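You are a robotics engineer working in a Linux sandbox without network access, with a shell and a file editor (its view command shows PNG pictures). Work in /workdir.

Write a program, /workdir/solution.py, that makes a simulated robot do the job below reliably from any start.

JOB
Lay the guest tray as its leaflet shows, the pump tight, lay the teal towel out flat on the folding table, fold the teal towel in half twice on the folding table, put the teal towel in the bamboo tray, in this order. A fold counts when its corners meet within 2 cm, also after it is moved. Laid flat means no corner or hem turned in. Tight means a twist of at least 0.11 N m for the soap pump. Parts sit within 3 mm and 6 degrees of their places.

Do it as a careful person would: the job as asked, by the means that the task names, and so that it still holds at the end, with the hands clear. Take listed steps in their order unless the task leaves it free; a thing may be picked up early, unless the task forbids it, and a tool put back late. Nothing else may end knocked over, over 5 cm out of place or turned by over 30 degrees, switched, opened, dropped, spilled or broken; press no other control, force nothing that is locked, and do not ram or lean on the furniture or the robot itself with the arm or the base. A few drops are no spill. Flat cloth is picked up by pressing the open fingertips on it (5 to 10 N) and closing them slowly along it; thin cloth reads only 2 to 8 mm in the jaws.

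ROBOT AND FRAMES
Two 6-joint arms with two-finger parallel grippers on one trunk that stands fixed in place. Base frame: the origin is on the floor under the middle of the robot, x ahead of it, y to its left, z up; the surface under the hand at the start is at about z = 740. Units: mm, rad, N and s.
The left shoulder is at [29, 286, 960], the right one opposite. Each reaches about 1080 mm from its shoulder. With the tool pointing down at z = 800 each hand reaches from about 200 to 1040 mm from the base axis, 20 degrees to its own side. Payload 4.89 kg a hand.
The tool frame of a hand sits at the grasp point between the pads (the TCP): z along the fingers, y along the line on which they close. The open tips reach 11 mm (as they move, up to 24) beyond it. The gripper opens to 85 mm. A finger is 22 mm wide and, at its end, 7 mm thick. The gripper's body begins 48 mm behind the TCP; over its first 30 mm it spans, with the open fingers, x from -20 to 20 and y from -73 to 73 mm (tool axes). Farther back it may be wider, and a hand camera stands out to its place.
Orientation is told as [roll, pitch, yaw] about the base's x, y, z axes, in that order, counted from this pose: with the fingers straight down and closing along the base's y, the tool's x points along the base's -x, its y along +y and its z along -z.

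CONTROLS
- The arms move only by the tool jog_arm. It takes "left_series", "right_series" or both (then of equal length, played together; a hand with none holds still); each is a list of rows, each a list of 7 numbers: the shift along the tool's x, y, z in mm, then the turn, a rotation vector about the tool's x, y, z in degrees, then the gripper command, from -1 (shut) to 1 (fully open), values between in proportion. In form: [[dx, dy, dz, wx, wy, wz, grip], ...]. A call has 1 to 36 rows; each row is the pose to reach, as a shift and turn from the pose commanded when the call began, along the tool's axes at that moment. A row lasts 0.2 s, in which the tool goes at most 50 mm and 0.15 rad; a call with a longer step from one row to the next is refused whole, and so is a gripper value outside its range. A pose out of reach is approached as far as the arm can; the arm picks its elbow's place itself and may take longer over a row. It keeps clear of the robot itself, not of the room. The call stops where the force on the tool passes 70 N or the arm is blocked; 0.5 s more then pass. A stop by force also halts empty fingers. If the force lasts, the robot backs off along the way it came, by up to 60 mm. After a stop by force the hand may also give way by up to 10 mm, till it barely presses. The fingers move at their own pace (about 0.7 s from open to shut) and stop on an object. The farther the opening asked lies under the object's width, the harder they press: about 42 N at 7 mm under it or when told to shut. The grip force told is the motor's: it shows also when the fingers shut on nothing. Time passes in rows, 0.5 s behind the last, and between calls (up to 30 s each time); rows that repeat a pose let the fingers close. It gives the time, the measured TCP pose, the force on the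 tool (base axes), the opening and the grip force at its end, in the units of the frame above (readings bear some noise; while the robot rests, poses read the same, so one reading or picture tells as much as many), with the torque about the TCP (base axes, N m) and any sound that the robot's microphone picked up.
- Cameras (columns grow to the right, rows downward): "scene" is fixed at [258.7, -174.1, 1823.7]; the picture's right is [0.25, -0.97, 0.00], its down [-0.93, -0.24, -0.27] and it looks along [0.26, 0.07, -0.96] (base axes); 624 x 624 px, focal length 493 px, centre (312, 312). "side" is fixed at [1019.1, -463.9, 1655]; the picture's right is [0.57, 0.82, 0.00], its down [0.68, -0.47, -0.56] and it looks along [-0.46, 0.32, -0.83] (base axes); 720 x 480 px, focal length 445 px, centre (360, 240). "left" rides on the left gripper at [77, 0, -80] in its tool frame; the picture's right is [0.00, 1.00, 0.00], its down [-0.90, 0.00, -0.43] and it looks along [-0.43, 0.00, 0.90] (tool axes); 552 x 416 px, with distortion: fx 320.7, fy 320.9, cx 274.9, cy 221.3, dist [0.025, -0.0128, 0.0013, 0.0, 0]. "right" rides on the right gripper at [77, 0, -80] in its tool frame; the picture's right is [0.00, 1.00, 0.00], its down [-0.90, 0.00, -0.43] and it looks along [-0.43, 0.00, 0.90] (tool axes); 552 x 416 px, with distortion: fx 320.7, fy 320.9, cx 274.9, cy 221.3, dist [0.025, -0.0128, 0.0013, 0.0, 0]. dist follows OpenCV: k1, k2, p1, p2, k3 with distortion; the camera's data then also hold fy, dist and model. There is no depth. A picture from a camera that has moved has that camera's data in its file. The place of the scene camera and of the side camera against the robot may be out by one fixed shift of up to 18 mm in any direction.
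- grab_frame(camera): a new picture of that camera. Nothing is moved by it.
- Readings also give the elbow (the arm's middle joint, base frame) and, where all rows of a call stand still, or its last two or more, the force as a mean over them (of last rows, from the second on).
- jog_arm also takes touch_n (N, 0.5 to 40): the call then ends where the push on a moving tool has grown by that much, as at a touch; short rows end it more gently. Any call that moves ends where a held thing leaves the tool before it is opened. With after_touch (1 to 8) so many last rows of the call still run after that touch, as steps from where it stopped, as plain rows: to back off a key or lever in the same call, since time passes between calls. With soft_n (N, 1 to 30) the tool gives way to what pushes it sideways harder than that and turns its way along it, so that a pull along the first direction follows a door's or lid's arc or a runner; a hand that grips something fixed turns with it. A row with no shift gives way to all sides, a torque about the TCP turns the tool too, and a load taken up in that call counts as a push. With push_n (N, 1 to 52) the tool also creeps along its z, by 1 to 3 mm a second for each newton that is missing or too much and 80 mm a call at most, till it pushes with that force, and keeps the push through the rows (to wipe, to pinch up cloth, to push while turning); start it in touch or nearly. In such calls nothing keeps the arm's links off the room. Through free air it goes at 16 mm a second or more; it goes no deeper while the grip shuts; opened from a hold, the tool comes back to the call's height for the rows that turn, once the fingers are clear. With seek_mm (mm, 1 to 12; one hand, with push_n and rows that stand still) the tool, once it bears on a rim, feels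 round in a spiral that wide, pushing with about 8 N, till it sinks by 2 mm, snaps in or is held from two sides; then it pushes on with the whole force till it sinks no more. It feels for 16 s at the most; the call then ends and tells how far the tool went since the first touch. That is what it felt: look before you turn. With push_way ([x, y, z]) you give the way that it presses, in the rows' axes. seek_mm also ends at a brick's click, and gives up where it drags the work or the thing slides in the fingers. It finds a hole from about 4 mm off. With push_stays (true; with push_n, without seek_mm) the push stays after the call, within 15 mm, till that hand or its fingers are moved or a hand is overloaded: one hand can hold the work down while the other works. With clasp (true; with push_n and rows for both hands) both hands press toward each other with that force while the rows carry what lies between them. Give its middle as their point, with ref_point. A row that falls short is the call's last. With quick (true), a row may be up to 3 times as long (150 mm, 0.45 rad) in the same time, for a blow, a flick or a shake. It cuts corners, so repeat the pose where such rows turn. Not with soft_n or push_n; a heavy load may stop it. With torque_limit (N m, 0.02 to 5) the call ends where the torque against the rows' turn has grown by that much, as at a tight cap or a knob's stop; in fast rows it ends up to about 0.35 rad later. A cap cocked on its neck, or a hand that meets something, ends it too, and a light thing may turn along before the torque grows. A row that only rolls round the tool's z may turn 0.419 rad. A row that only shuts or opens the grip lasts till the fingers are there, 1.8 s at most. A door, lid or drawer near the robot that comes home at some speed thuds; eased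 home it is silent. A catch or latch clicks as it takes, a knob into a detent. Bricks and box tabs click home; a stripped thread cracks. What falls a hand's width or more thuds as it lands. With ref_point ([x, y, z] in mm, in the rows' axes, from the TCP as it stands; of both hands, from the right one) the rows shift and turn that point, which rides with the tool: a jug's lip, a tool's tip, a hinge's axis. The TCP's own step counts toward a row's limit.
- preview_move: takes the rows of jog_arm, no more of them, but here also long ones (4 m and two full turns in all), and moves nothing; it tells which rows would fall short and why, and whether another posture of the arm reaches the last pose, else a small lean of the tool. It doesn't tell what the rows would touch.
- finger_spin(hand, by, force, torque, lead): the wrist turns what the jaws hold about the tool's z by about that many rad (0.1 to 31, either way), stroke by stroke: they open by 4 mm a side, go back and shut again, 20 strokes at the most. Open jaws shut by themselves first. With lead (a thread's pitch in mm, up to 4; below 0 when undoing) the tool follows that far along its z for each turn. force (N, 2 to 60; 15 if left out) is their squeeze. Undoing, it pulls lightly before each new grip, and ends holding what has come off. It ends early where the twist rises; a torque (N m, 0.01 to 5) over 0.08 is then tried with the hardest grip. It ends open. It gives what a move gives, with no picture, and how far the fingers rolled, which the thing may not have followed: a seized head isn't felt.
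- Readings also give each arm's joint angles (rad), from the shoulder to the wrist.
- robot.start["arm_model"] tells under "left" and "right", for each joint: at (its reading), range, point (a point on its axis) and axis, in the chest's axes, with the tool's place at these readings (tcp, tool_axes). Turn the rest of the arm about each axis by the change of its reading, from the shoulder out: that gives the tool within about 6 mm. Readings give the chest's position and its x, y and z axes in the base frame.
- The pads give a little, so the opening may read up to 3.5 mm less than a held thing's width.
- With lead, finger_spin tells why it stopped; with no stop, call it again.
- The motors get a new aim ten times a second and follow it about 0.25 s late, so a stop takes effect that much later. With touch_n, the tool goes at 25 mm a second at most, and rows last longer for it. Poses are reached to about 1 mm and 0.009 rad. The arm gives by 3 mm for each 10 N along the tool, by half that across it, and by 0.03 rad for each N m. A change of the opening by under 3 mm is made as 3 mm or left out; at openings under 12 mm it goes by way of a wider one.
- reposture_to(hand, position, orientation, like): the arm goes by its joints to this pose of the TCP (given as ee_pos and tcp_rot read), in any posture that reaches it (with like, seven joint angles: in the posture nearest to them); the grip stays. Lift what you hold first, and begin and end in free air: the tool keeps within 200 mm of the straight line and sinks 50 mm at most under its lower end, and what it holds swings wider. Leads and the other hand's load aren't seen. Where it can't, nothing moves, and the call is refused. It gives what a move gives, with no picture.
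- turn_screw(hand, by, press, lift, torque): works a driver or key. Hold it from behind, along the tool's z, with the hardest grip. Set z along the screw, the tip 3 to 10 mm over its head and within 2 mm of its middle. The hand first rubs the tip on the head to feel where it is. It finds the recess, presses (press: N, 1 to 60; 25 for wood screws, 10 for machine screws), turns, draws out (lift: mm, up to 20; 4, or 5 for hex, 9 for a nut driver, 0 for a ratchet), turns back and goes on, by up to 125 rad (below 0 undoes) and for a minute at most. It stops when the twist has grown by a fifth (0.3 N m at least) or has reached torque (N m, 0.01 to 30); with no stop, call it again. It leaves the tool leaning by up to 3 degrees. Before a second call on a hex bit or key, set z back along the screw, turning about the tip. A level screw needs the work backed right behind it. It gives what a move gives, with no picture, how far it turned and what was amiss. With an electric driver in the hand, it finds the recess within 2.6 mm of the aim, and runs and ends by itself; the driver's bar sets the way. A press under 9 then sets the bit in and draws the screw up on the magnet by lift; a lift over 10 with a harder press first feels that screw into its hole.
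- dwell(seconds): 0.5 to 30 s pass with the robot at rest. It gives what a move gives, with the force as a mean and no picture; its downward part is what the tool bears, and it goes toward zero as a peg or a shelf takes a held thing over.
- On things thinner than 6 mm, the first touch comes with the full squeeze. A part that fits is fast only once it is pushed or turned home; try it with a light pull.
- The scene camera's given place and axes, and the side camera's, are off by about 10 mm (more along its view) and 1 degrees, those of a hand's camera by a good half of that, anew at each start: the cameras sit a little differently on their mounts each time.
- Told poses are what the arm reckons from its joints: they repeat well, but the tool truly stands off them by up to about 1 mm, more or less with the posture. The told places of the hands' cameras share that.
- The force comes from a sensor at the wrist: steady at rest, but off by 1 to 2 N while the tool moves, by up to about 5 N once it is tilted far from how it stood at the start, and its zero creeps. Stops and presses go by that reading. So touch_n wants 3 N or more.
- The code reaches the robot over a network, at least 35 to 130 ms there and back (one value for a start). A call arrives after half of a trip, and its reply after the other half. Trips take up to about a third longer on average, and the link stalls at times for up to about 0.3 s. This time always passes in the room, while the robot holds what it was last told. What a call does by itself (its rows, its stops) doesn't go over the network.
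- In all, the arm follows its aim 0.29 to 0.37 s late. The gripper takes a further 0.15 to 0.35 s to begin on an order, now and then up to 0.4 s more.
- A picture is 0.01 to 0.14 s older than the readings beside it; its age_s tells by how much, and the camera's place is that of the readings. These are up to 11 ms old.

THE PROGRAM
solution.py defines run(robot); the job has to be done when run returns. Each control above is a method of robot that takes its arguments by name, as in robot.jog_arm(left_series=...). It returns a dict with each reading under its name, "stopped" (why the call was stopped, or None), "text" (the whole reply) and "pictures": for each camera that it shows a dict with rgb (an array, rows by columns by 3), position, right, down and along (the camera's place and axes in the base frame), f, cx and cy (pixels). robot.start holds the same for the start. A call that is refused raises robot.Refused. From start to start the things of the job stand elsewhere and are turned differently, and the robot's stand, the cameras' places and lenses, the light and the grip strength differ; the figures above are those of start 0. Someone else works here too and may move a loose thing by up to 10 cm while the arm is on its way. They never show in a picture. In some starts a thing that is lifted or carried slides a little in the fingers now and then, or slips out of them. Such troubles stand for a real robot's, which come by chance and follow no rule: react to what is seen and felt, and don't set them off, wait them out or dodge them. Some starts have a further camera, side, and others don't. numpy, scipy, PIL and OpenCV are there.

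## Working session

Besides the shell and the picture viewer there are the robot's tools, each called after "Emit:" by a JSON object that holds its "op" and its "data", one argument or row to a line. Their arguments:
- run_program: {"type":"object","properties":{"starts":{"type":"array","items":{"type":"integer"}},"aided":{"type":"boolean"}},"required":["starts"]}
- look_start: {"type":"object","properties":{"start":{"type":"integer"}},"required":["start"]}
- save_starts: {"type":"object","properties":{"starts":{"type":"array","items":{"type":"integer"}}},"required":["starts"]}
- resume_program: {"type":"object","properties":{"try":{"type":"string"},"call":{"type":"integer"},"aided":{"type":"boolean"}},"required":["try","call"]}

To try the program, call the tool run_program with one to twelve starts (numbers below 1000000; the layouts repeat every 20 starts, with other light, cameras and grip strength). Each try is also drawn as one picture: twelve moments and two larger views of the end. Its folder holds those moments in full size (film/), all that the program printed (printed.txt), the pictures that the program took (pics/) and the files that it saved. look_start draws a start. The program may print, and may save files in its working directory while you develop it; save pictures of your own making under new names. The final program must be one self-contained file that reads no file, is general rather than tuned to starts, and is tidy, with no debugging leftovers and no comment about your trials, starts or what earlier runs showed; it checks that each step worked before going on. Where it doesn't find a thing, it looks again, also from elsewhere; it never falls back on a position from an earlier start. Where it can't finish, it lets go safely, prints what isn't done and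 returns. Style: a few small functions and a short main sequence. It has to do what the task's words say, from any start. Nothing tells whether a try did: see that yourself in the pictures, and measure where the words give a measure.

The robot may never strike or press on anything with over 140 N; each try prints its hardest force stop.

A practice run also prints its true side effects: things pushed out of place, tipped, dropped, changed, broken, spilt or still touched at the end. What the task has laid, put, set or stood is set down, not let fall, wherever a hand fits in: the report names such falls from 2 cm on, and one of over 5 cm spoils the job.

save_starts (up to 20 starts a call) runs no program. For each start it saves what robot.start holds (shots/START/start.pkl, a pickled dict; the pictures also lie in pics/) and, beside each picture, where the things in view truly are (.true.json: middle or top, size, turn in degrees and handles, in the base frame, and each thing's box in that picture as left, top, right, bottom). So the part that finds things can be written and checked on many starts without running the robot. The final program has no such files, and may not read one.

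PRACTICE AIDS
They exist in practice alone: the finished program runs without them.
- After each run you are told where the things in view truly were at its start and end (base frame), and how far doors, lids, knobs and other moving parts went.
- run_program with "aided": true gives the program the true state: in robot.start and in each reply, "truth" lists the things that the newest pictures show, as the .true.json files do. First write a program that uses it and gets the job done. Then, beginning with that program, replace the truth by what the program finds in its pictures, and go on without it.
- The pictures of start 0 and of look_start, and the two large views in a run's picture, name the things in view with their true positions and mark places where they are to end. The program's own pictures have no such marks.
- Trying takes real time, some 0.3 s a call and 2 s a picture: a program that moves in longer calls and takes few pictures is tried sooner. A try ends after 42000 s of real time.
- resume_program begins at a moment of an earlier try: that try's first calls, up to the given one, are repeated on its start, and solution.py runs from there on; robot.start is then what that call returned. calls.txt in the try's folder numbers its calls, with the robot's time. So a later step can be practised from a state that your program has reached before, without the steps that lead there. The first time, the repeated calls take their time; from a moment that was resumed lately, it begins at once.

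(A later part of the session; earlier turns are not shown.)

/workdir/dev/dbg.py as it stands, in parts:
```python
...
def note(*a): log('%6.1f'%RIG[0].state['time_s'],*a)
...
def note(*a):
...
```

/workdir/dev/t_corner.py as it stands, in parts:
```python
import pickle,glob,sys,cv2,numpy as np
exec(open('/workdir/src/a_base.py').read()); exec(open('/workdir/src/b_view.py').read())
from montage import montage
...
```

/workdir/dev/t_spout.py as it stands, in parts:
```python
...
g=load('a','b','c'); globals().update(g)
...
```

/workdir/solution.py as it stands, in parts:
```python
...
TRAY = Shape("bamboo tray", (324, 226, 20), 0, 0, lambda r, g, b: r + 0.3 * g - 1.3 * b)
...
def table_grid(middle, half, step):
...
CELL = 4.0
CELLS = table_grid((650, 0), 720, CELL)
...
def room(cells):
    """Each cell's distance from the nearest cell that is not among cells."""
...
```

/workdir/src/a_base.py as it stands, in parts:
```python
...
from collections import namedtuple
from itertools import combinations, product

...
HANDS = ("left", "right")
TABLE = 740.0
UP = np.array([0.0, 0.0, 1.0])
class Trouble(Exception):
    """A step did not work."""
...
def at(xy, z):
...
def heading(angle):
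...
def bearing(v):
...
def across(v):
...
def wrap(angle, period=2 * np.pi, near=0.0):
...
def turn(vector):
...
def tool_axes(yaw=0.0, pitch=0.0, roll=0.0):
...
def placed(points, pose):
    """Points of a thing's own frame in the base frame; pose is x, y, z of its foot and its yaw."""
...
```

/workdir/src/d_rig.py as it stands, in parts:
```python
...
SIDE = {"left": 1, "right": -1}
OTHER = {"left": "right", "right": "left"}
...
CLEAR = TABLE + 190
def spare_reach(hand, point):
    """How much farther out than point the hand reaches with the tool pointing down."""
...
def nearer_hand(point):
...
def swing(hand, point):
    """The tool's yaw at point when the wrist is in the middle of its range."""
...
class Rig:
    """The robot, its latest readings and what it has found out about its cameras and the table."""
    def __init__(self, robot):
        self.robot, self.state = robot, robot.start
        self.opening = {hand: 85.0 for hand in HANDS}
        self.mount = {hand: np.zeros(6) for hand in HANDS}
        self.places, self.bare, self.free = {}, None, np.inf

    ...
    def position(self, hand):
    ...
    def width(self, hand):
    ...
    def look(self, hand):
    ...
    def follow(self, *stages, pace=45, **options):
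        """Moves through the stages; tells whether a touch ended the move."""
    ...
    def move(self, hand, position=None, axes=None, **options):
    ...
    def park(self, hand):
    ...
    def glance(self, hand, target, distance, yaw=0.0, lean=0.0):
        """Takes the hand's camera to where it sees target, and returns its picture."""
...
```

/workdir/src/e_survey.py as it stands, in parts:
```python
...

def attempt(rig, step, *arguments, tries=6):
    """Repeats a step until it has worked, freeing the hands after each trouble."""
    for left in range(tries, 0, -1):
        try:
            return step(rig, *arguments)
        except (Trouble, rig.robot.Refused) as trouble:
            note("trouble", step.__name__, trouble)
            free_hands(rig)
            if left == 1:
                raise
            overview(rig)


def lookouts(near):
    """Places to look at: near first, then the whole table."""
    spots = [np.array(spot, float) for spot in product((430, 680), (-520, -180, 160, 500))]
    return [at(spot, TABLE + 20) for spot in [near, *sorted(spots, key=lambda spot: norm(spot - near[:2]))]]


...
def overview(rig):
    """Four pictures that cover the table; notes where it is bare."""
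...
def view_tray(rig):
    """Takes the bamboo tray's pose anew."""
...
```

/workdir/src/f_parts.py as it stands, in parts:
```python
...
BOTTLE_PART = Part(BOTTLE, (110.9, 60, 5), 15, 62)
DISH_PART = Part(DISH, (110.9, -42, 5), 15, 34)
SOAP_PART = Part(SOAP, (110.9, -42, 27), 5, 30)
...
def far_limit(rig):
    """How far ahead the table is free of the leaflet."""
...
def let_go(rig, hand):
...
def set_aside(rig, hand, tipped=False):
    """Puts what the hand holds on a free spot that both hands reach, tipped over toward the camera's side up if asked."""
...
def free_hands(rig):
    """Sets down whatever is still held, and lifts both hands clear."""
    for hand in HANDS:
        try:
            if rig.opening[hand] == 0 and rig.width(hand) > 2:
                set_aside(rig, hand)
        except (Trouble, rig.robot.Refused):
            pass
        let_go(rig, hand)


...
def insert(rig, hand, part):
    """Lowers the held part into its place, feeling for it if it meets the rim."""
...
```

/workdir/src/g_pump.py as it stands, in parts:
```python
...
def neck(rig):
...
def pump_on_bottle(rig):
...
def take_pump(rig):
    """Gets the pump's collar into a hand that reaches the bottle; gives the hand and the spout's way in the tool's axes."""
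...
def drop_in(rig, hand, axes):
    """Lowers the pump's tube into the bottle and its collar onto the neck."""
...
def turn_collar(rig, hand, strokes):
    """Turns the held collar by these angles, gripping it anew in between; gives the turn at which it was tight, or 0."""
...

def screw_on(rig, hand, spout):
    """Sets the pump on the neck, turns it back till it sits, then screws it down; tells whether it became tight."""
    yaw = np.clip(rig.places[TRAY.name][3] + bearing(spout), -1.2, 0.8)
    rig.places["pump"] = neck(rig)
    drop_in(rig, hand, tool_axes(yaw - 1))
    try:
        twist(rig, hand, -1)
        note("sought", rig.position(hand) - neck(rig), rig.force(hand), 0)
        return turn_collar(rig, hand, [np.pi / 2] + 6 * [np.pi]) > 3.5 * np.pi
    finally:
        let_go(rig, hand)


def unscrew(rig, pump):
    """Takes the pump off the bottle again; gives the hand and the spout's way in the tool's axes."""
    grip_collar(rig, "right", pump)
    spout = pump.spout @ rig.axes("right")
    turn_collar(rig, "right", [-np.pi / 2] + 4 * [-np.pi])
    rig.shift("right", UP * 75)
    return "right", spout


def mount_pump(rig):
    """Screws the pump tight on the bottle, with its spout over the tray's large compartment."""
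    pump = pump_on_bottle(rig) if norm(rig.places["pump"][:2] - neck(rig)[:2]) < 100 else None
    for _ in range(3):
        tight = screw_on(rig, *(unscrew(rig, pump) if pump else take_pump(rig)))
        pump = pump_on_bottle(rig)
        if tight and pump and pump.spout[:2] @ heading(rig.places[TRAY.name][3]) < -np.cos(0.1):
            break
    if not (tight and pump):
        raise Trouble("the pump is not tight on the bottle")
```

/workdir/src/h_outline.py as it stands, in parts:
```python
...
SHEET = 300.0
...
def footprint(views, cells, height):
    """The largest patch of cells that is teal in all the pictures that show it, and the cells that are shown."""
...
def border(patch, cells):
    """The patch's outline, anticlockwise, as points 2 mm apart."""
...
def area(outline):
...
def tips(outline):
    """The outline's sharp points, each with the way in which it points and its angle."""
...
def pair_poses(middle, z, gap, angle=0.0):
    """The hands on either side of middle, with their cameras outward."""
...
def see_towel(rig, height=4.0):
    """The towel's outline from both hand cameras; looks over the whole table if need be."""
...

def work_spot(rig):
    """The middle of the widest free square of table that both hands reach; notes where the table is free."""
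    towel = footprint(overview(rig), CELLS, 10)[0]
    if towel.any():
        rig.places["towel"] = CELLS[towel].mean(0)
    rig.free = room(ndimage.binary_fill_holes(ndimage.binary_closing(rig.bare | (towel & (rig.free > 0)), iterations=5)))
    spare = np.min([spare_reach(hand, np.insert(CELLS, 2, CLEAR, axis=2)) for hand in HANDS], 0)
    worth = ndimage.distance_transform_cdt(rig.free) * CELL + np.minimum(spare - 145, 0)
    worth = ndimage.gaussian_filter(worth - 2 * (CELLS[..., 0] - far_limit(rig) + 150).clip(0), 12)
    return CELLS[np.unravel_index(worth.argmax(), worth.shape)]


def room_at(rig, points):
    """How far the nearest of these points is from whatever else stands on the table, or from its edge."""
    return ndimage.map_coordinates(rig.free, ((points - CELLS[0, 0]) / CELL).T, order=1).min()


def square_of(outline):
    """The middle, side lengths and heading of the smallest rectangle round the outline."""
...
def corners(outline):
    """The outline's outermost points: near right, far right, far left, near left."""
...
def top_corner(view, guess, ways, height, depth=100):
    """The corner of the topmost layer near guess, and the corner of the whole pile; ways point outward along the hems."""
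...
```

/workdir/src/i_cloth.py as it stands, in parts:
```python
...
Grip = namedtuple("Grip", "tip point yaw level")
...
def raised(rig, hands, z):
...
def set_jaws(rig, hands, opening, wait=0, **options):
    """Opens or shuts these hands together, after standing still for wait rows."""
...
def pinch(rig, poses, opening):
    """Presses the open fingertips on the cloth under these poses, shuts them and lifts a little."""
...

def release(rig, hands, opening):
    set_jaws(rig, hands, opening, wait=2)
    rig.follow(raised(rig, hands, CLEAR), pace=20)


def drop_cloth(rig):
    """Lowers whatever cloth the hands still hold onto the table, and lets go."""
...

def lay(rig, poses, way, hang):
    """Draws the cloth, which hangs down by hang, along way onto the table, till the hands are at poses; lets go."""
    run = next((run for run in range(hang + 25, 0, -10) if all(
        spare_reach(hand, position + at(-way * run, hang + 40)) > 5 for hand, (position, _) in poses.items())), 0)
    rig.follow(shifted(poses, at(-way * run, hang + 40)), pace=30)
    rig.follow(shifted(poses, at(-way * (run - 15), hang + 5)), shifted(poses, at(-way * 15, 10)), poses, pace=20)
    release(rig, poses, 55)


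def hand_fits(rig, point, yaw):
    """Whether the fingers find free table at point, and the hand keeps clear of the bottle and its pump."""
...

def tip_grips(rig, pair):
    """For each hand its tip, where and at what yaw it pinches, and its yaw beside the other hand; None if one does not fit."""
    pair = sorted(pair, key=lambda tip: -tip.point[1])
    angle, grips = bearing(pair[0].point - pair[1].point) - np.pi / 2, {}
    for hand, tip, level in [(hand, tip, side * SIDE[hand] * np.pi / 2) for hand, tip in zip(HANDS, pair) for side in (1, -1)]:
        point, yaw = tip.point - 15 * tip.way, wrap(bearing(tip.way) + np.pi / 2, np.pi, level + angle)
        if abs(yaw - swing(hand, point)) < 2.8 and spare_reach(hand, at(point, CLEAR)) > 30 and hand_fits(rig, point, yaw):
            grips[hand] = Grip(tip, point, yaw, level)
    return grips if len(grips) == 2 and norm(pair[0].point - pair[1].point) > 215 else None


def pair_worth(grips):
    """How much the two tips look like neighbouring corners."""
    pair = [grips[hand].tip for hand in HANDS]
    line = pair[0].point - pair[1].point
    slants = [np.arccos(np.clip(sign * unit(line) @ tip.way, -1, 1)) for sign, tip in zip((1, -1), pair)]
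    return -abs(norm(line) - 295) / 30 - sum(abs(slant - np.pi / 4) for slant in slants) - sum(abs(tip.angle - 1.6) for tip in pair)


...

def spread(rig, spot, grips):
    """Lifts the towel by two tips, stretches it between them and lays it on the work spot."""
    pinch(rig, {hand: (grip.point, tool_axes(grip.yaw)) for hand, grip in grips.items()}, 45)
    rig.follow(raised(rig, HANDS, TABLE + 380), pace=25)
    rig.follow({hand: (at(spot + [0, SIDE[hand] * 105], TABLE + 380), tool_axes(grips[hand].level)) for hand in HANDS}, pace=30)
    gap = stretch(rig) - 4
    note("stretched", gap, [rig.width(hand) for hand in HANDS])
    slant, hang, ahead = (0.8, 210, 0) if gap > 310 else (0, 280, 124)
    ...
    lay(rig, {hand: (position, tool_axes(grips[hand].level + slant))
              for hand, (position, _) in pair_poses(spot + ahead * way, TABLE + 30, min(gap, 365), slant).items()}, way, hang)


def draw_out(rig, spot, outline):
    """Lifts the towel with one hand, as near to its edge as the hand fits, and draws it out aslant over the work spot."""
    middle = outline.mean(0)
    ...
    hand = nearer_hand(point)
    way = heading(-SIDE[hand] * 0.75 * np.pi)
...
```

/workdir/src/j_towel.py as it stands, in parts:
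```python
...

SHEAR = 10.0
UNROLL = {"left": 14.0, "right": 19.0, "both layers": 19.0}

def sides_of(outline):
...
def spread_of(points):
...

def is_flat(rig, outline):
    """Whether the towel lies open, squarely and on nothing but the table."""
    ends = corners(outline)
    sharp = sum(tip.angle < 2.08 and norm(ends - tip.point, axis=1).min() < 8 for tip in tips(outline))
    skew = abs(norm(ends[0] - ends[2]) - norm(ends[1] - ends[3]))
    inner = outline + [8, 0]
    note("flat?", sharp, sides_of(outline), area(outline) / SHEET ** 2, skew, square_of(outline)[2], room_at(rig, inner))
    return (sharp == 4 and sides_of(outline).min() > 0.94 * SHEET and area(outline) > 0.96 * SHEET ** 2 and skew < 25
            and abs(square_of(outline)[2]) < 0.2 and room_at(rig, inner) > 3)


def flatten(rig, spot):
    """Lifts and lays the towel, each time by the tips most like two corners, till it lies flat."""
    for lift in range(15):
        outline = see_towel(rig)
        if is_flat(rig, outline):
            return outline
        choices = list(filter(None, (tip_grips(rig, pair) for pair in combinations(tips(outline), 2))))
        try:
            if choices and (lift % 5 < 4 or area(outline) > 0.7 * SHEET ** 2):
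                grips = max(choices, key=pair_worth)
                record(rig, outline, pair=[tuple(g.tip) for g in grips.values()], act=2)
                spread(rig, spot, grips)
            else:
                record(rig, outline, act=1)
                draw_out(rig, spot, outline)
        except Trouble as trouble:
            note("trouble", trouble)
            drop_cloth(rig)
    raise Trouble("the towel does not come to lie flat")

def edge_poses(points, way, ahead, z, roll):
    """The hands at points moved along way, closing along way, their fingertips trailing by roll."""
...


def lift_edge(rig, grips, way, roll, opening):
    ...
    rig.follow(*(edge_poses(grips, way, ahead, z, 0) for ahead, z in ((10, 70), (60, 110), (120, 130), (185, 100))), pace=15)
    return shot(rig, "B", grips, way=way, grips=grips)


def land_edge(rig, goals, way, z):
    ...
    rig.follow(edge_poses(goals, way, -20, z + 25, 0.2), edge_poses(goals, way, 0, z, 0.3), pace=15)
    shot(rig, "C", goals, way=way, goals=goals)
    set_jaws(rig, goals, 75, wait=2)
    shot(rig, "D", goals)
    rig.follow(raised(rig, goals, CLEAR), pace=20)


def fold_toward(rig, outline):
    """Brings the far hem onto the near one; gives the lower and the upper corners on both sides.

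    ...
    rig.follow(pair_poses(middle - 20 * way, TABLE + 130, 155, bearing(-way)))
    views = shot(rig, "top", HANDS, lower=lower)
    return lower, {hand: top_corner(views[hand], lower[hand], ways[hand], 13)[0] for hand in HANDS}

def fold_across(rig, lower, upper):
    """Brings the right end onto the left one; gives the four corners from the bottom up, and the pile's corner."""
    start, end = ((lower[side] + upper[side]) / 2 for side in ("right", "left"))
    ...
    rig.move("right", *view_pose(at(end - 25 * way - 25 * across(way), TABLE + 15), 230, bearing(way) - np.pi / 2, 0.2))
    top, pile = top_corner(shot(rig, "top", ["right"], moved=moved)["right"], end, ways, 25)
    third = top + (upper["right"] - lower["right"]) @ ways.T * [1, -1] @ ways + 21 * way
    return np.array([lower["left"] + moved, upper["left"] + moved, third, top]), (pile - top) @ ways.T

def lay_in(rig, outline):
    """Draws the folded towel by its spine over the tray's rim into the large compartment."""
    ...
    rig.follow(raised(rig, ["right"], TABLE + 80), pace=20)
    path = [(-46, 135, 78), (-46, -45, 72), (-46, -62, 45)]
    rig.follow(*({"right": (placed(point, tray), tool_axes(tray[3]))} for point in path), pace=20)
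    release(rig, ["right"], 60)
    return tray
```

View /workdir/view/a.png

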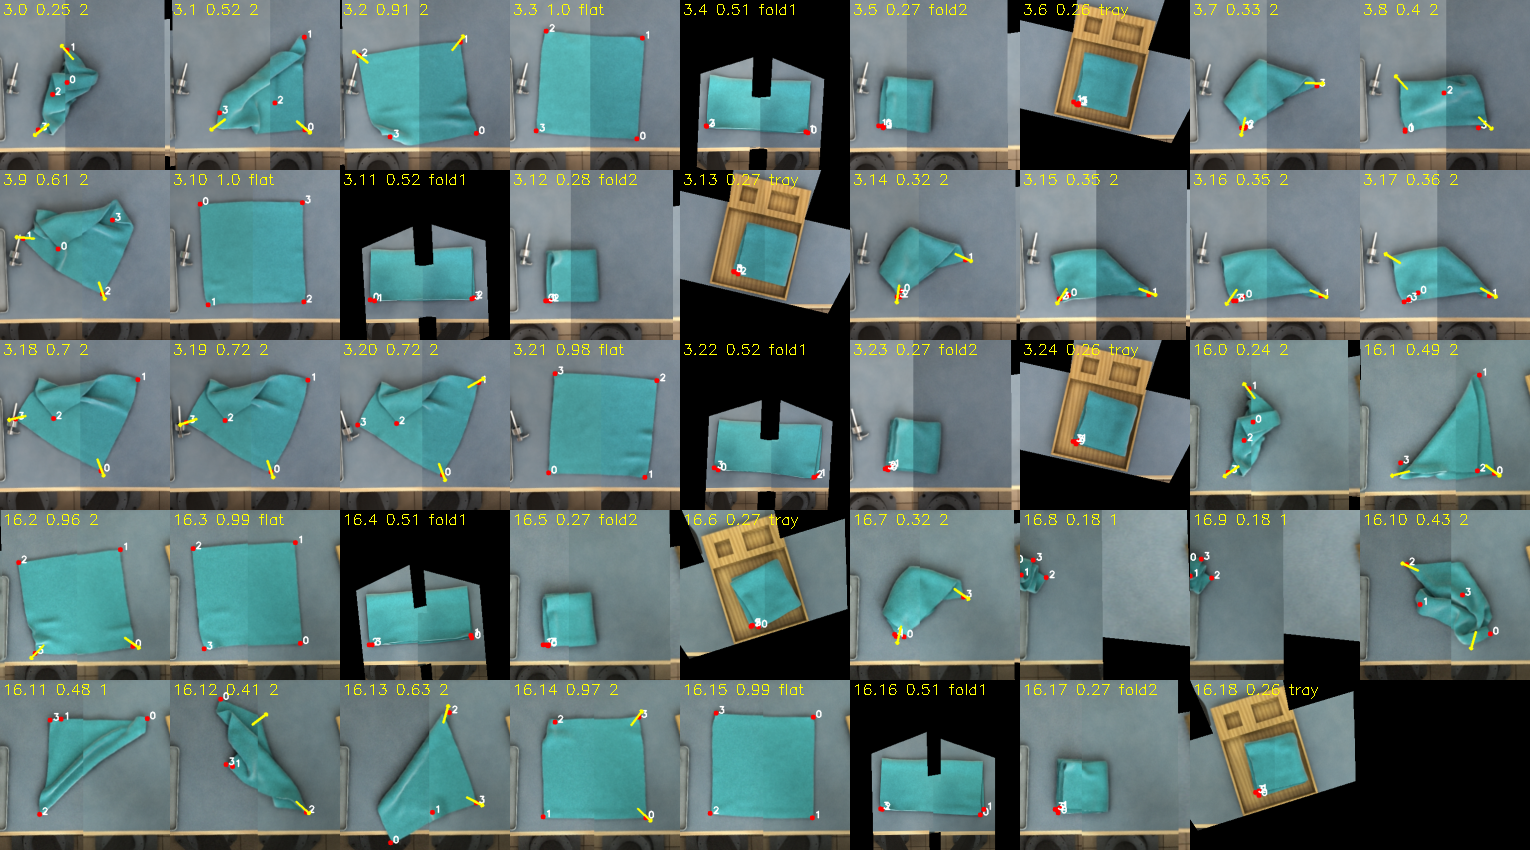

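```bash
cd /workdir; cp -r src /tmp/src_034; python3 - <<'EOF'
import re
def sub(path, old, new):
    s=open(path).read(); assert s.count(old)==1,(path,old,s.count(old)); open(path,'w').write(s.replace(old,new))
def cut(path, start, end, new):
    s=open(path).read(); a=s.index(start); b=s.index(end,a) if end else len(s); open(path,'w').write(s[:a]+new+s[b:])

sub('src/a_base.py','from itertools import combinations, product','from contextlib import suppress\nfrom itertools import combinations, product')
sub('src/d_rig.py','self.places, self.bare, self.free = {}, None, np.inf','self.places, self.bare, self.free, self.spot = {}, None, np.inf, None')

# attempt moves to the main file
cut('src/e_survey.py','def attempt(','def lookouts','')

# pump: no turn back first, no second go for the spout alone
cut('src/g_pump.py','def screw_on(','def unscrew','''def screw_on(rig, hand, spout):
    """Sets the pump on the neck and screws it down; tells whether it became tight at the end of the thread."""
    rig.places["pump"] = neck(rig)
    drop_in(rig, hand, tool_axes(np.clip(rig.places[TRAY.name][3] + bearing(spout), -1.2, 1.2)))
    try:
        return turn_collar(rig, hand, [np.pi / 2] + 6 * [np.pi]) > 3.5 * np.pi
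    finally:
        let_go(rig, hand)


''')
cut('src/g_pump.py','def mount_pump(',None,'''def mount_pump(rig):
    """Screws the pump tight on the bottle, with its spout toward the tray's large compartment."""
    pump = pump_on_bottle(rig) if norm(rig.places["pump"][:2] - neck(rig)[:2]) < 100 else None
    if not (screw_on(rig, *(unscrew(rig, pump) if pump else take_pump(rig))) and pump_on_bottle(rig)):
        raise Trouble("the pump is not tight on the bottle")
''')

cut('src/h_outline.py','def work_spot(','def room_at','''def choose_spot(rig):
    """Notes where the table is free, and the middle of the widest free square that both hands reach."""
    towel = footprint(overview(rig), CELLS, 10)[0]
    if towel.any():
        rig.places["towel"] = CELLS[towel].mean(0)
    covered = ndimage.binary_dilation(towel, iterations=8) & ndimage.binary_closing(rig.bare | towel, iterations=6)
    rig.free = room(ndimage.binary_closing(rig.bare | (covered & (rig.free > 0)), iterations=2))
    spare = np.min([spare_reach(hand, np.insert(CELLS, 2, CLEAR, axis=2)) for hand in HANDS], 0)
    worth = ndimage.distance_transform_cdt(rig.free) * CELL + np.minimum(spare - 145, 0)
    worth = ndimage.gaussian_filter(worth - 2 * (CELLS[..., 0] - far_limit(rig) + 150).clip(0), 12)
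    rig.spot = CELLS[np.unravel_index(worth.argmax(), worth.shape)] + [0, 6]


''')

cut('src/i_cloth.py','def release(','def lay(','''def release(rig, hands, opening):
    set_jaws(rig, hands, opening, wait=2)
    rig.follow({hand: (at(rig.position(hand), max(rig.position(hand)[2], CLEAR)), None) for hand in hands}, pace=20)


''')
cut('src/i_cloth.py','def tip_grips(','def pair_worth','''def tip_grip(rig, hand, tip, angle):
    """Where and at what yaw the hand pinches a tip, and its yaw beside the other hand; None if it does not fit."""
    point = tip.point - 15 * tip.way
    for slant, level in product((0, 0.7, -0.7), -SIDE[hand] * np.array([1, -1]) * np.pi / 2):
        yaw = wrap(bearing(tip.way) + np.pi / 2 + slant, np.pi, level + angle)
        if abs(yaw - swing(hand, point)) < 2.8 and spare_reach(hand, at(point, CLEAR)) > 30 and hand_fits(rig, point, yaw):
            return Grip(tip, point, yaw, level)


def pair_grips(rig, pair):
    """Both hands' grips on a pair of tips, or None."""
    left, right = sorted(pair, key=lambda tip: -tip.point[1])
    angle = bearing(left.point - right.point) - np.pi / 2
    grips = {"left": tip_grip(rig, "left", left, angle), "right": tip_grip(rig, "right", right, angle)}
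    return grips if all(grips.values()) and norm(left.point - right.point) > 215 else None


''')
sub('src/i_cloth.py','def spread(rig, spot, grips):','def spread(rig, grips):')
sub('src/i_cloth.py','at(spot + [0, SIDE[hand] * 105]','at(rig.spot + [0, SIDE[hand] * 105]')
sub('src/i_cloth.py','pair_poses(spot + ahead * way','pair_poses(rig.spot + ahead * way')
cut('src/i_cloth.py','def draw_out(',None,'''def draw_out(rig, hand):
    """Lifts the towel that this hand holds and draws it out aslant over the work spot."""
    way = heading(-SIDE[hand] * 0.75 * np.pi)
    rig.follow(raised(rig, [hand], TABLE + 450), pace=25)
    lay(rig, {hand: (at(rig.spot + 140 * way, TABLE + 40), tool_axes(-SIDE[hand] * np.pi / 4))}, way, 360)


def shake_out(rig, point):
    pinch(rig, {nearer_hand(point): (point, tool_axes())}, 45)
    draw_out(rig, nearer_hand(point))


def loose_end(rig, outline):
    """A point of the towel where the hand fits, as near to a tip as may be."""
    middle = outline.mean(0)
    ends = [tip.point for tip in sorted(tips(outline), key=lambda tip: tip.angle)] + list(outline[::15])
    points = [middle + share * (end - middle) for share in (0.85, 0.6) for end in ends]
    return next((point for point in points if hand_fits(rig, point, 0)), middle)


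def put_down_towel(rig):
    """Lays the towel on the work spot if a hand still holds it, and opens both hands."""
    hand = max(HANDS, key=lambda each: rig.width(each) * (rig.opening[each] == 0))
    release(rig, [OTHER[hand]], 55)
    if rig.opening[hand] == 0 and rig.width(hand) > 1.5:
        rig.park(OTHER[hand])
        draw_out(rig, hand)
    else:
        release(rig, [hand], 55)
''')

sub('src/j_towel.py','SHEAR = 10.0\nUNROLL = {"left": 14.0, "right": 19.0, "both layers": 19.0}','SHEAR = 11.0\nUNROLL = {"left": 14.0, "right": 21.0, "both layers": 17.0}')
cut('src/j_towel.py','def is_flat(','def edge_poses','''def is_flat(rig, outline):
    """Whether the towel lies open, squarely and on nothing but the table, with room for a finger on its right."""
    ends = corners(outline)
    sharp = sum(tip.angle < 2.08 and norm(ends - tip.point, axis=1).min() < 8 for tip in tips(outline))
    skew = abs(norm(ends[0] - ends[2]) - norm(ends[1] - ends[3]))
    inner = 0.96 * outline + 0.04 * outline.mean(0) + [10, 0]
    beside = ends[0] + np.outer([0.18, 0.28], ends[1] - ends[0]) - [0, 16]
    note("flat?", sharp, sides_of(outline), area(outline) / SHEET ** 2, skew, square_of(outline)[2], room_at(rig, inner), room_at(rig, beside))
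    return (sharp == 4 and sides_of(outline).min() > 0.94 * SHEET and area(outline) > 0.96 * SHEET ** 2 and skew < 25
            and abs(square_of(outline)[2]) < 0.2 and room_at(rig, np.r_[inner, beside]) > 2)


def flatten(rig):
    """Lifts and lays the towel, each time by the tips most like two corners, till it lies flat."""
    for lift in range(14):
        outline = see_towel(rig)
        if is_flat(rig, outline):
            return outline
        choices = list(filter(None, (pair_grips(rig, pair) for pair in combinations(tips(outline), 2))))
        if choices and (lift % 5 < 4 or area(outline) > 0.7 * SHEET ** 2):
            record(rig, outline, pair=[tuple(g.tip) for g in max(choices, key=pair_worth).values()], act=2)
            spread(rig, max(choices, key=pair_worth))
        else:
            record(rig, outline, act=1)
            shake_out(rig, loose_end(rig, outline))
    raise Trouble("the towel does not come to lie flat")


''')
sub('src/j_towel.py','''    shot(rig, "C", goals, way=way, goals=goals)
    set_jaws(rig, goals, 75, wait=2)
    shot(rig, "D", goals)
    rig.follow(raised(rig, goals, CLEAR), pace=20)
''','''    release(rig, goals, 75)
''')
sub('src/j_towel.py','''gives the four corners from the bottom up, and the pile's corner."""''','''gives the four corners from the bottom up."""''')
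sub('src/j_towel.py','''    top, pile = top_corner(shot(rig, "top", ["right"], moved=moved)["right"], end, ways, 25)
''','''    top = top_corner(shot(rig, "top", ["right"], moved=moved)["right"], end, ways, 25)[0]
''')
sub('src/j_towel.py','third, top]), (pile - top) @ ways.T','third, top])')
sub('src/j_towel.py','''    release(rig, ["right"], 60)
    return tray
''','''    release(rig, ["right"], 60)
    rig.places["towel"] = placed(COMPARTMENT, tray)[:2]


def in_compartment(points, tray):
    return (abs((points - placed(COMPARTMENT, tray)[:2]) @ turn(UP * tray[3])[:2, :2]) < (110, 107)).all(-1)


def check_in_tray(rig):
    """The top corner of the towel in the tray, and how far the other layers stand out beyond it."""
    tray = view_tray(rig)
    rig.free = np.maximum(rig.free, room(in_compartment(CELLS, tray)))
    view = rig.glance("right", placed(COMPARTMENT, tray), 330, tray[3], 0.1)
    cells = table_grid(placed(COMPARTMENT, tray), 200, 1.5)
    patch = footprint([view], cells, 20)[0]
    if not (0.2 < patch.sum() * (1.5 / SHEET) ** 2 < 0.31 and in_compartment(cells[patch], tray).all()):
        raise Trouble("the folded towel does not lie in the large compartment")
    ways = np.array([-heading(tray[3]), across(heading(tray[3]))])
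    corner = cells[patch][np.argmax(cells[patch] @ ways.sum(0))]
    top, pile = top_corner(rig.glance("right", placed([-85, 40, 20], tray), 250, tray[3], 0.2), corner, ways, 28)
    record(rig, border(patch, cells), act="tray", gap=(pile - top) @ ways.T)
    return top, norm(pile - top + 3 * ways.sum(0))


def demand_fold(rig, corner, miss, limit):
    """Opens the towel again by its near left corner if its corners miss each other by too much."""
    note("fold", miss, limit)
    if miss > limit:
        shake_out(rig, corner + [30, -30])
        raise Trouble("the towel's corners do not meet")


def fold_and_stow(rig, limits):
    """Flattens the towel, folds it twice and lays it in the tray, measuring the folds after each move."""
    limit = next(limits)
    choose_spot(rig)
    outline = flatten(rig)
    record(rig, outline, act="flat")
    lower, upper = fold_toward(rig, outline)
    record(rig, outline, act="fold1", lower=lower, upper=upper)
    demand_fold(rig, upper["left"], max(norm(upper[side] - lower[side]) for side in HANDS), limit + 1)
    pile = fold_across(rig, lower, upper)
    record(rig, outline, act="fold2", pile=pile)
    demand_fold(rig, pile[-1], spread_of(pile), limit + 1)
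    rig.places["towel"] = pile[-1] + [70, -70]
    lay_in(rig, see_towel(rig, 14))
    demand_fold(rig, *check_in_tray(rig), limit)
''')
sub('src/j_towel.py','SHEAR = 11.0','COMPARTMENT = (-46, 0, 20)\nSHEAR = 11.0')
open('src/z_main.py','w').write('''

# ---------------------------------------------------------------- the job

def attempt(rig, tries, recover, step, *arguments):
    """Repeats a step until it has worked, freeing the hands after each trouble; tells whether it did."""
    for _ in range(tries):
        try:
            step(rig, *arguments)
            return True
        except Exception as trouble:
            note("trouble", step.__name__, repr(trouble), __import__("traceback").format_exc() if not isinstance(trouble, Trouble) else "")
            print("Trouble:", trouble)
            with suppress(Trouble, rig.robot.Refused):
                recover(rig)
    return False


def run(robot):
    rig = Rig(robot)
    limits = np.linspace(17, 20, 14)
    steps = [("finding the things", 3, free_hands, survey),
             ("the bottle in its pocket", 6, free_hands, lay_part, BOTTLE_PART),
             ("the pump tight on the bottle", 8, free_hands, mount_pump),
             ("the dish in its pocket", 6, free_hands, lay_part, DISH_PART),
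             ("the soap in the dish", 6, free_hands, lay_part, SOAP_PART),
             ("the towel folded and in the tray", len(limits), put_down_towel, fold_and_stow, iter(limits))]
    while steps and attempt(rig, *steps[0][1:]):
        note("done", steps[0][0])
        steps.pop(0)
    with suppress(Trouble, robot.Refused):
        for hand in HANDS:
            rig.park(hand)
    print("Not done: " + "; ".join(step[0] for step in steps) if steps else "The job is done.")
''')
sub('src/f_parts.py','''    """Sets down whatever is still held, and lifts both hands clear."""
    for hand in HANDS:
        try:
            if rig.opening[hand] == 0 and rig.width(hand) > 2:
                set_aside(rig, hand)
        except (Trouble, rig.robot.Refused):
            pass
        let_go(rig, hand)
''','''    """Sets down whatever is still held, lifts both hands clear and looks over the table."""
    for hand in HANDS:
        with suppress(Trouble, rig.robot.Refused):
            if rig.opening[hand] == 0 and rig.width(hand) > 2:
                set_aside(rig, hand)
        let_go(rig, hand)
    overview(rig)
''')
EOF
cat > dev/full.py <<'EOF'

SHOTS=[]
def shot(rig,tag,hands,**k):
    return {h:rig.look(h) for h in hands}
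_record=record
def record(rig,outline,**k):
    if getattr(rig,'tw',None) is None: return
    _record(rig,outline,**k)
    if k.get('act') in ('fold1','fold2','tray'):
        c=np.array(rig.tw['own_corners'])[:,:2]; d=np.sort([norm(a-b) for a,b in combinations(c,2)])
        note('TRUE',k['act'],d[1] if k['act']=='fold1' else d[-1])
EOF
cat > dev/build.sh <<'EOF'
#!/bin/bash
# no argument: final program; "full": all sources plus aids; else: sources without main, aids and the files
cd /workdir
if [ "$1" = full ]; then cat src/*.py dev/dbg.py dev/rec.py dev/full.py "${@:2}" > solution.py
elif [ -n "$1" ]; then cat $(ls src/*.py | grep -v z_main) dev/dbg.py "$@" > solution.py
else python3 dev/final.py > solution.py; fi
python3 -c "import ast;ast.parse(open('/workdir/solution.py').read())"
EOF
dev/build.sh full; python3 -m pyflakes solution.py 2>&1 | head
```

```text
python3.13: No module named pyflakes
```

```bash
cd /workdir; cat > dev/ed.py <<'EOF'
def sub(path, old, new):
    path='/workdir/src/'+path; s=open(path).read(); assert s.count(old)==1,(path,old,s.count(old)); open(path,'w').write(s.replace(old,new))
def cut(path, start, end, new):
    path='/workdir/src/'+path; s=open(path).read(); a=s.index(start); b=s.index(end,a) if end else len(s); open(path,'w').write(s[:a]+new+s[b:])
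EOF
cd dev; python3 - <<'EOF'
from ed import *
sub('j_towel.py','return shot(rig, "B", grips, way=way, grips=grips)','return {hand: rig.look(hand) for hand in grips}')
sub('j_towel.py','''    views = shot(rig, "top", HANDS, lower=lower)
    return lower, {hand: top_corner(views[hand], lower''','''    return lower, {hand: top_corner(rig.look(hand), lower''')
sub('j_towel.py','shot(rig, "top", ["right"], moved=moved)["right"]','rig.look("right")')
sub('j_towel.py','(-46, -45, 72), (-46, -62, 45)','(-46, -38, 72), (-46, -55, 45)')
sub('h_outline.py','''    if towel.any():
        rig.places["towel"] = CELLS[towel].mean(0)
''','')
sub('h_outline.py','''worth.shape)] + [0, 6]
''','''worth.shape)] + [0, 6]
    rig.places["towel"] = CELLS[towel].mean(0) if towel.any() else rig.spot
''')
EOF
cat > final.py <<'EOF'
import glob,re
s=''.join(open(f).read() for f in sorted(glob.glob('/workdir/src/*.py')))
print(re.sub(r'(?m)^ *(note|record)\(.*\n','',s),end='')
EOF
cat > lint.py <<'EOF'
import ast,builtins,sys,re
src=open('/workdir/solution.py').read(); t=ast.parse(src)
defined=set(dir(builtins))|{n.id for n in ast.walk(t) if isinstance(n,ast.Name) and isinstance(n.ctx,ast.Store)}|{n.name for n in ast.walk(t) if isinstance(n,(ast.FunctionDef,ast.ClassDef))}|{a.arg for a in ast.walk(t) if isinstance(a,ast.arg)}|{(a.asname or a.name) for n in ast.walk(t) if isinstance(n,(ast.Import,ast.ImportFrom)) for a in n.names}|{n.name for n in ast.walk(t) if isinstance(n,ast.ExceptHandler)}
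used={n.id for n in ast.walk(t) if isinstance(n,ast.Name) and isinstance(n.ctx,ast.Load)}|{n.attr for n in ast.walk(t) if isinstance(n,ast.Attribute)}
print('undefined',{n.id for n in ast.walk(t) if isinstance(n,ast.Name) and isinstance(n.ctx,ast.Load)}-defined)
top={n.name for n in ast.walk(t) if isinstance(n,(ast.FunctionDef,ast.ClassDef))}|{x.id for n in t.body if isinstance(n,ast.Assign) for x in ast.walk(n) if isinstance(x,ast.Name) and isinstance(x.ctx,ast.Store)}
print('unused',top-used-{'run','__init__'})
import symtable
G={s.get_name() for s in symtable.symtable(src,'s','exec').get_symbols() if s.is_assigned() or s.is_imported() or s.is_namespace()}|set(dir(builtins))
def walk(tb):
    for s in tb.get_symbols():
        if s.is_global() and s.is_referenced() and s.get_name() not in G: print('missing global',tb.get_name(),s.get_name())
        if tb.get_type()=='function' and s.is_local() and s.is_assigned() and not s.is_referenced() and s.get_name()!='_' and not any(s.get_name() in [x.get_name() for x in c.get_symbols()] for c in tb.get_children()): print('unused local',tb.get_name(),s.get_name())
    for c in tb.get_children(): walk(c)
walk(symtable.symtable(src,'s','exec'))
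print(len(src.splitlines()),'lines; longest',max(map(len,src.splitlines())))
EOF
cd ..; dev/build.sh; python3 dev/lint.py; dev/build.sh full; python3 dev/lint.py
```

```text
undefined set()
unused {'force'}
unused local slopes grey
unused local tube_ends i
unused local tube_ends j
unused local lying_pump score
unused local score points
unused local plan steps
unused local plan k
unused local rows position
unused local rows axes
unused local genexpr first
unused local overview pitch
unused local measure_camera target
unused local free_spot cells
unused local border along
unused local corners angle
unused local genexpr z
unused local stretch way
unused local stretch middle
unused local loose_end ends
unused local edge_poses axes
unused local fold_toward far
unused local fold_toward near
unused local fold_toward views
unused local fold_toward ways
unused local fold_toward half
unused local lay_in far_left
unused local lay_in near_left
1423 lines; longest 137
undefined set()
unused {'tpose', 'tshow', 'st', '_look', 'tbrief', 'SHOTS', 'shot'}
unused local slopes grey
unused local tube_ends i
unused local tube_ends j
unused local lying_pump score
unused local score points
unused local plan steps
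unused local plan k
unused local rows position
unused local rows axes
unused local genexpr first
unused local overview pitch
unused local measure_camera target
unused local free_spot cells
unused local border along
unused local corners angle
unused local genexpr z
unused local stretch way
unused local stretch middle
unused local loose_end ends
unused local edge_poses axes
unused local fold_toward far
unused local fold_toward near
unused local fold_toward views
unused local fold_toward ways
unused local fold_toward half
unused local lay_in far_left
unused local lay_in near_left
1517 lines; longest 257
```

```bash
cd /workdir; sed -i '/unused local/d' dev/lint.py
```

```text
(no output)
```

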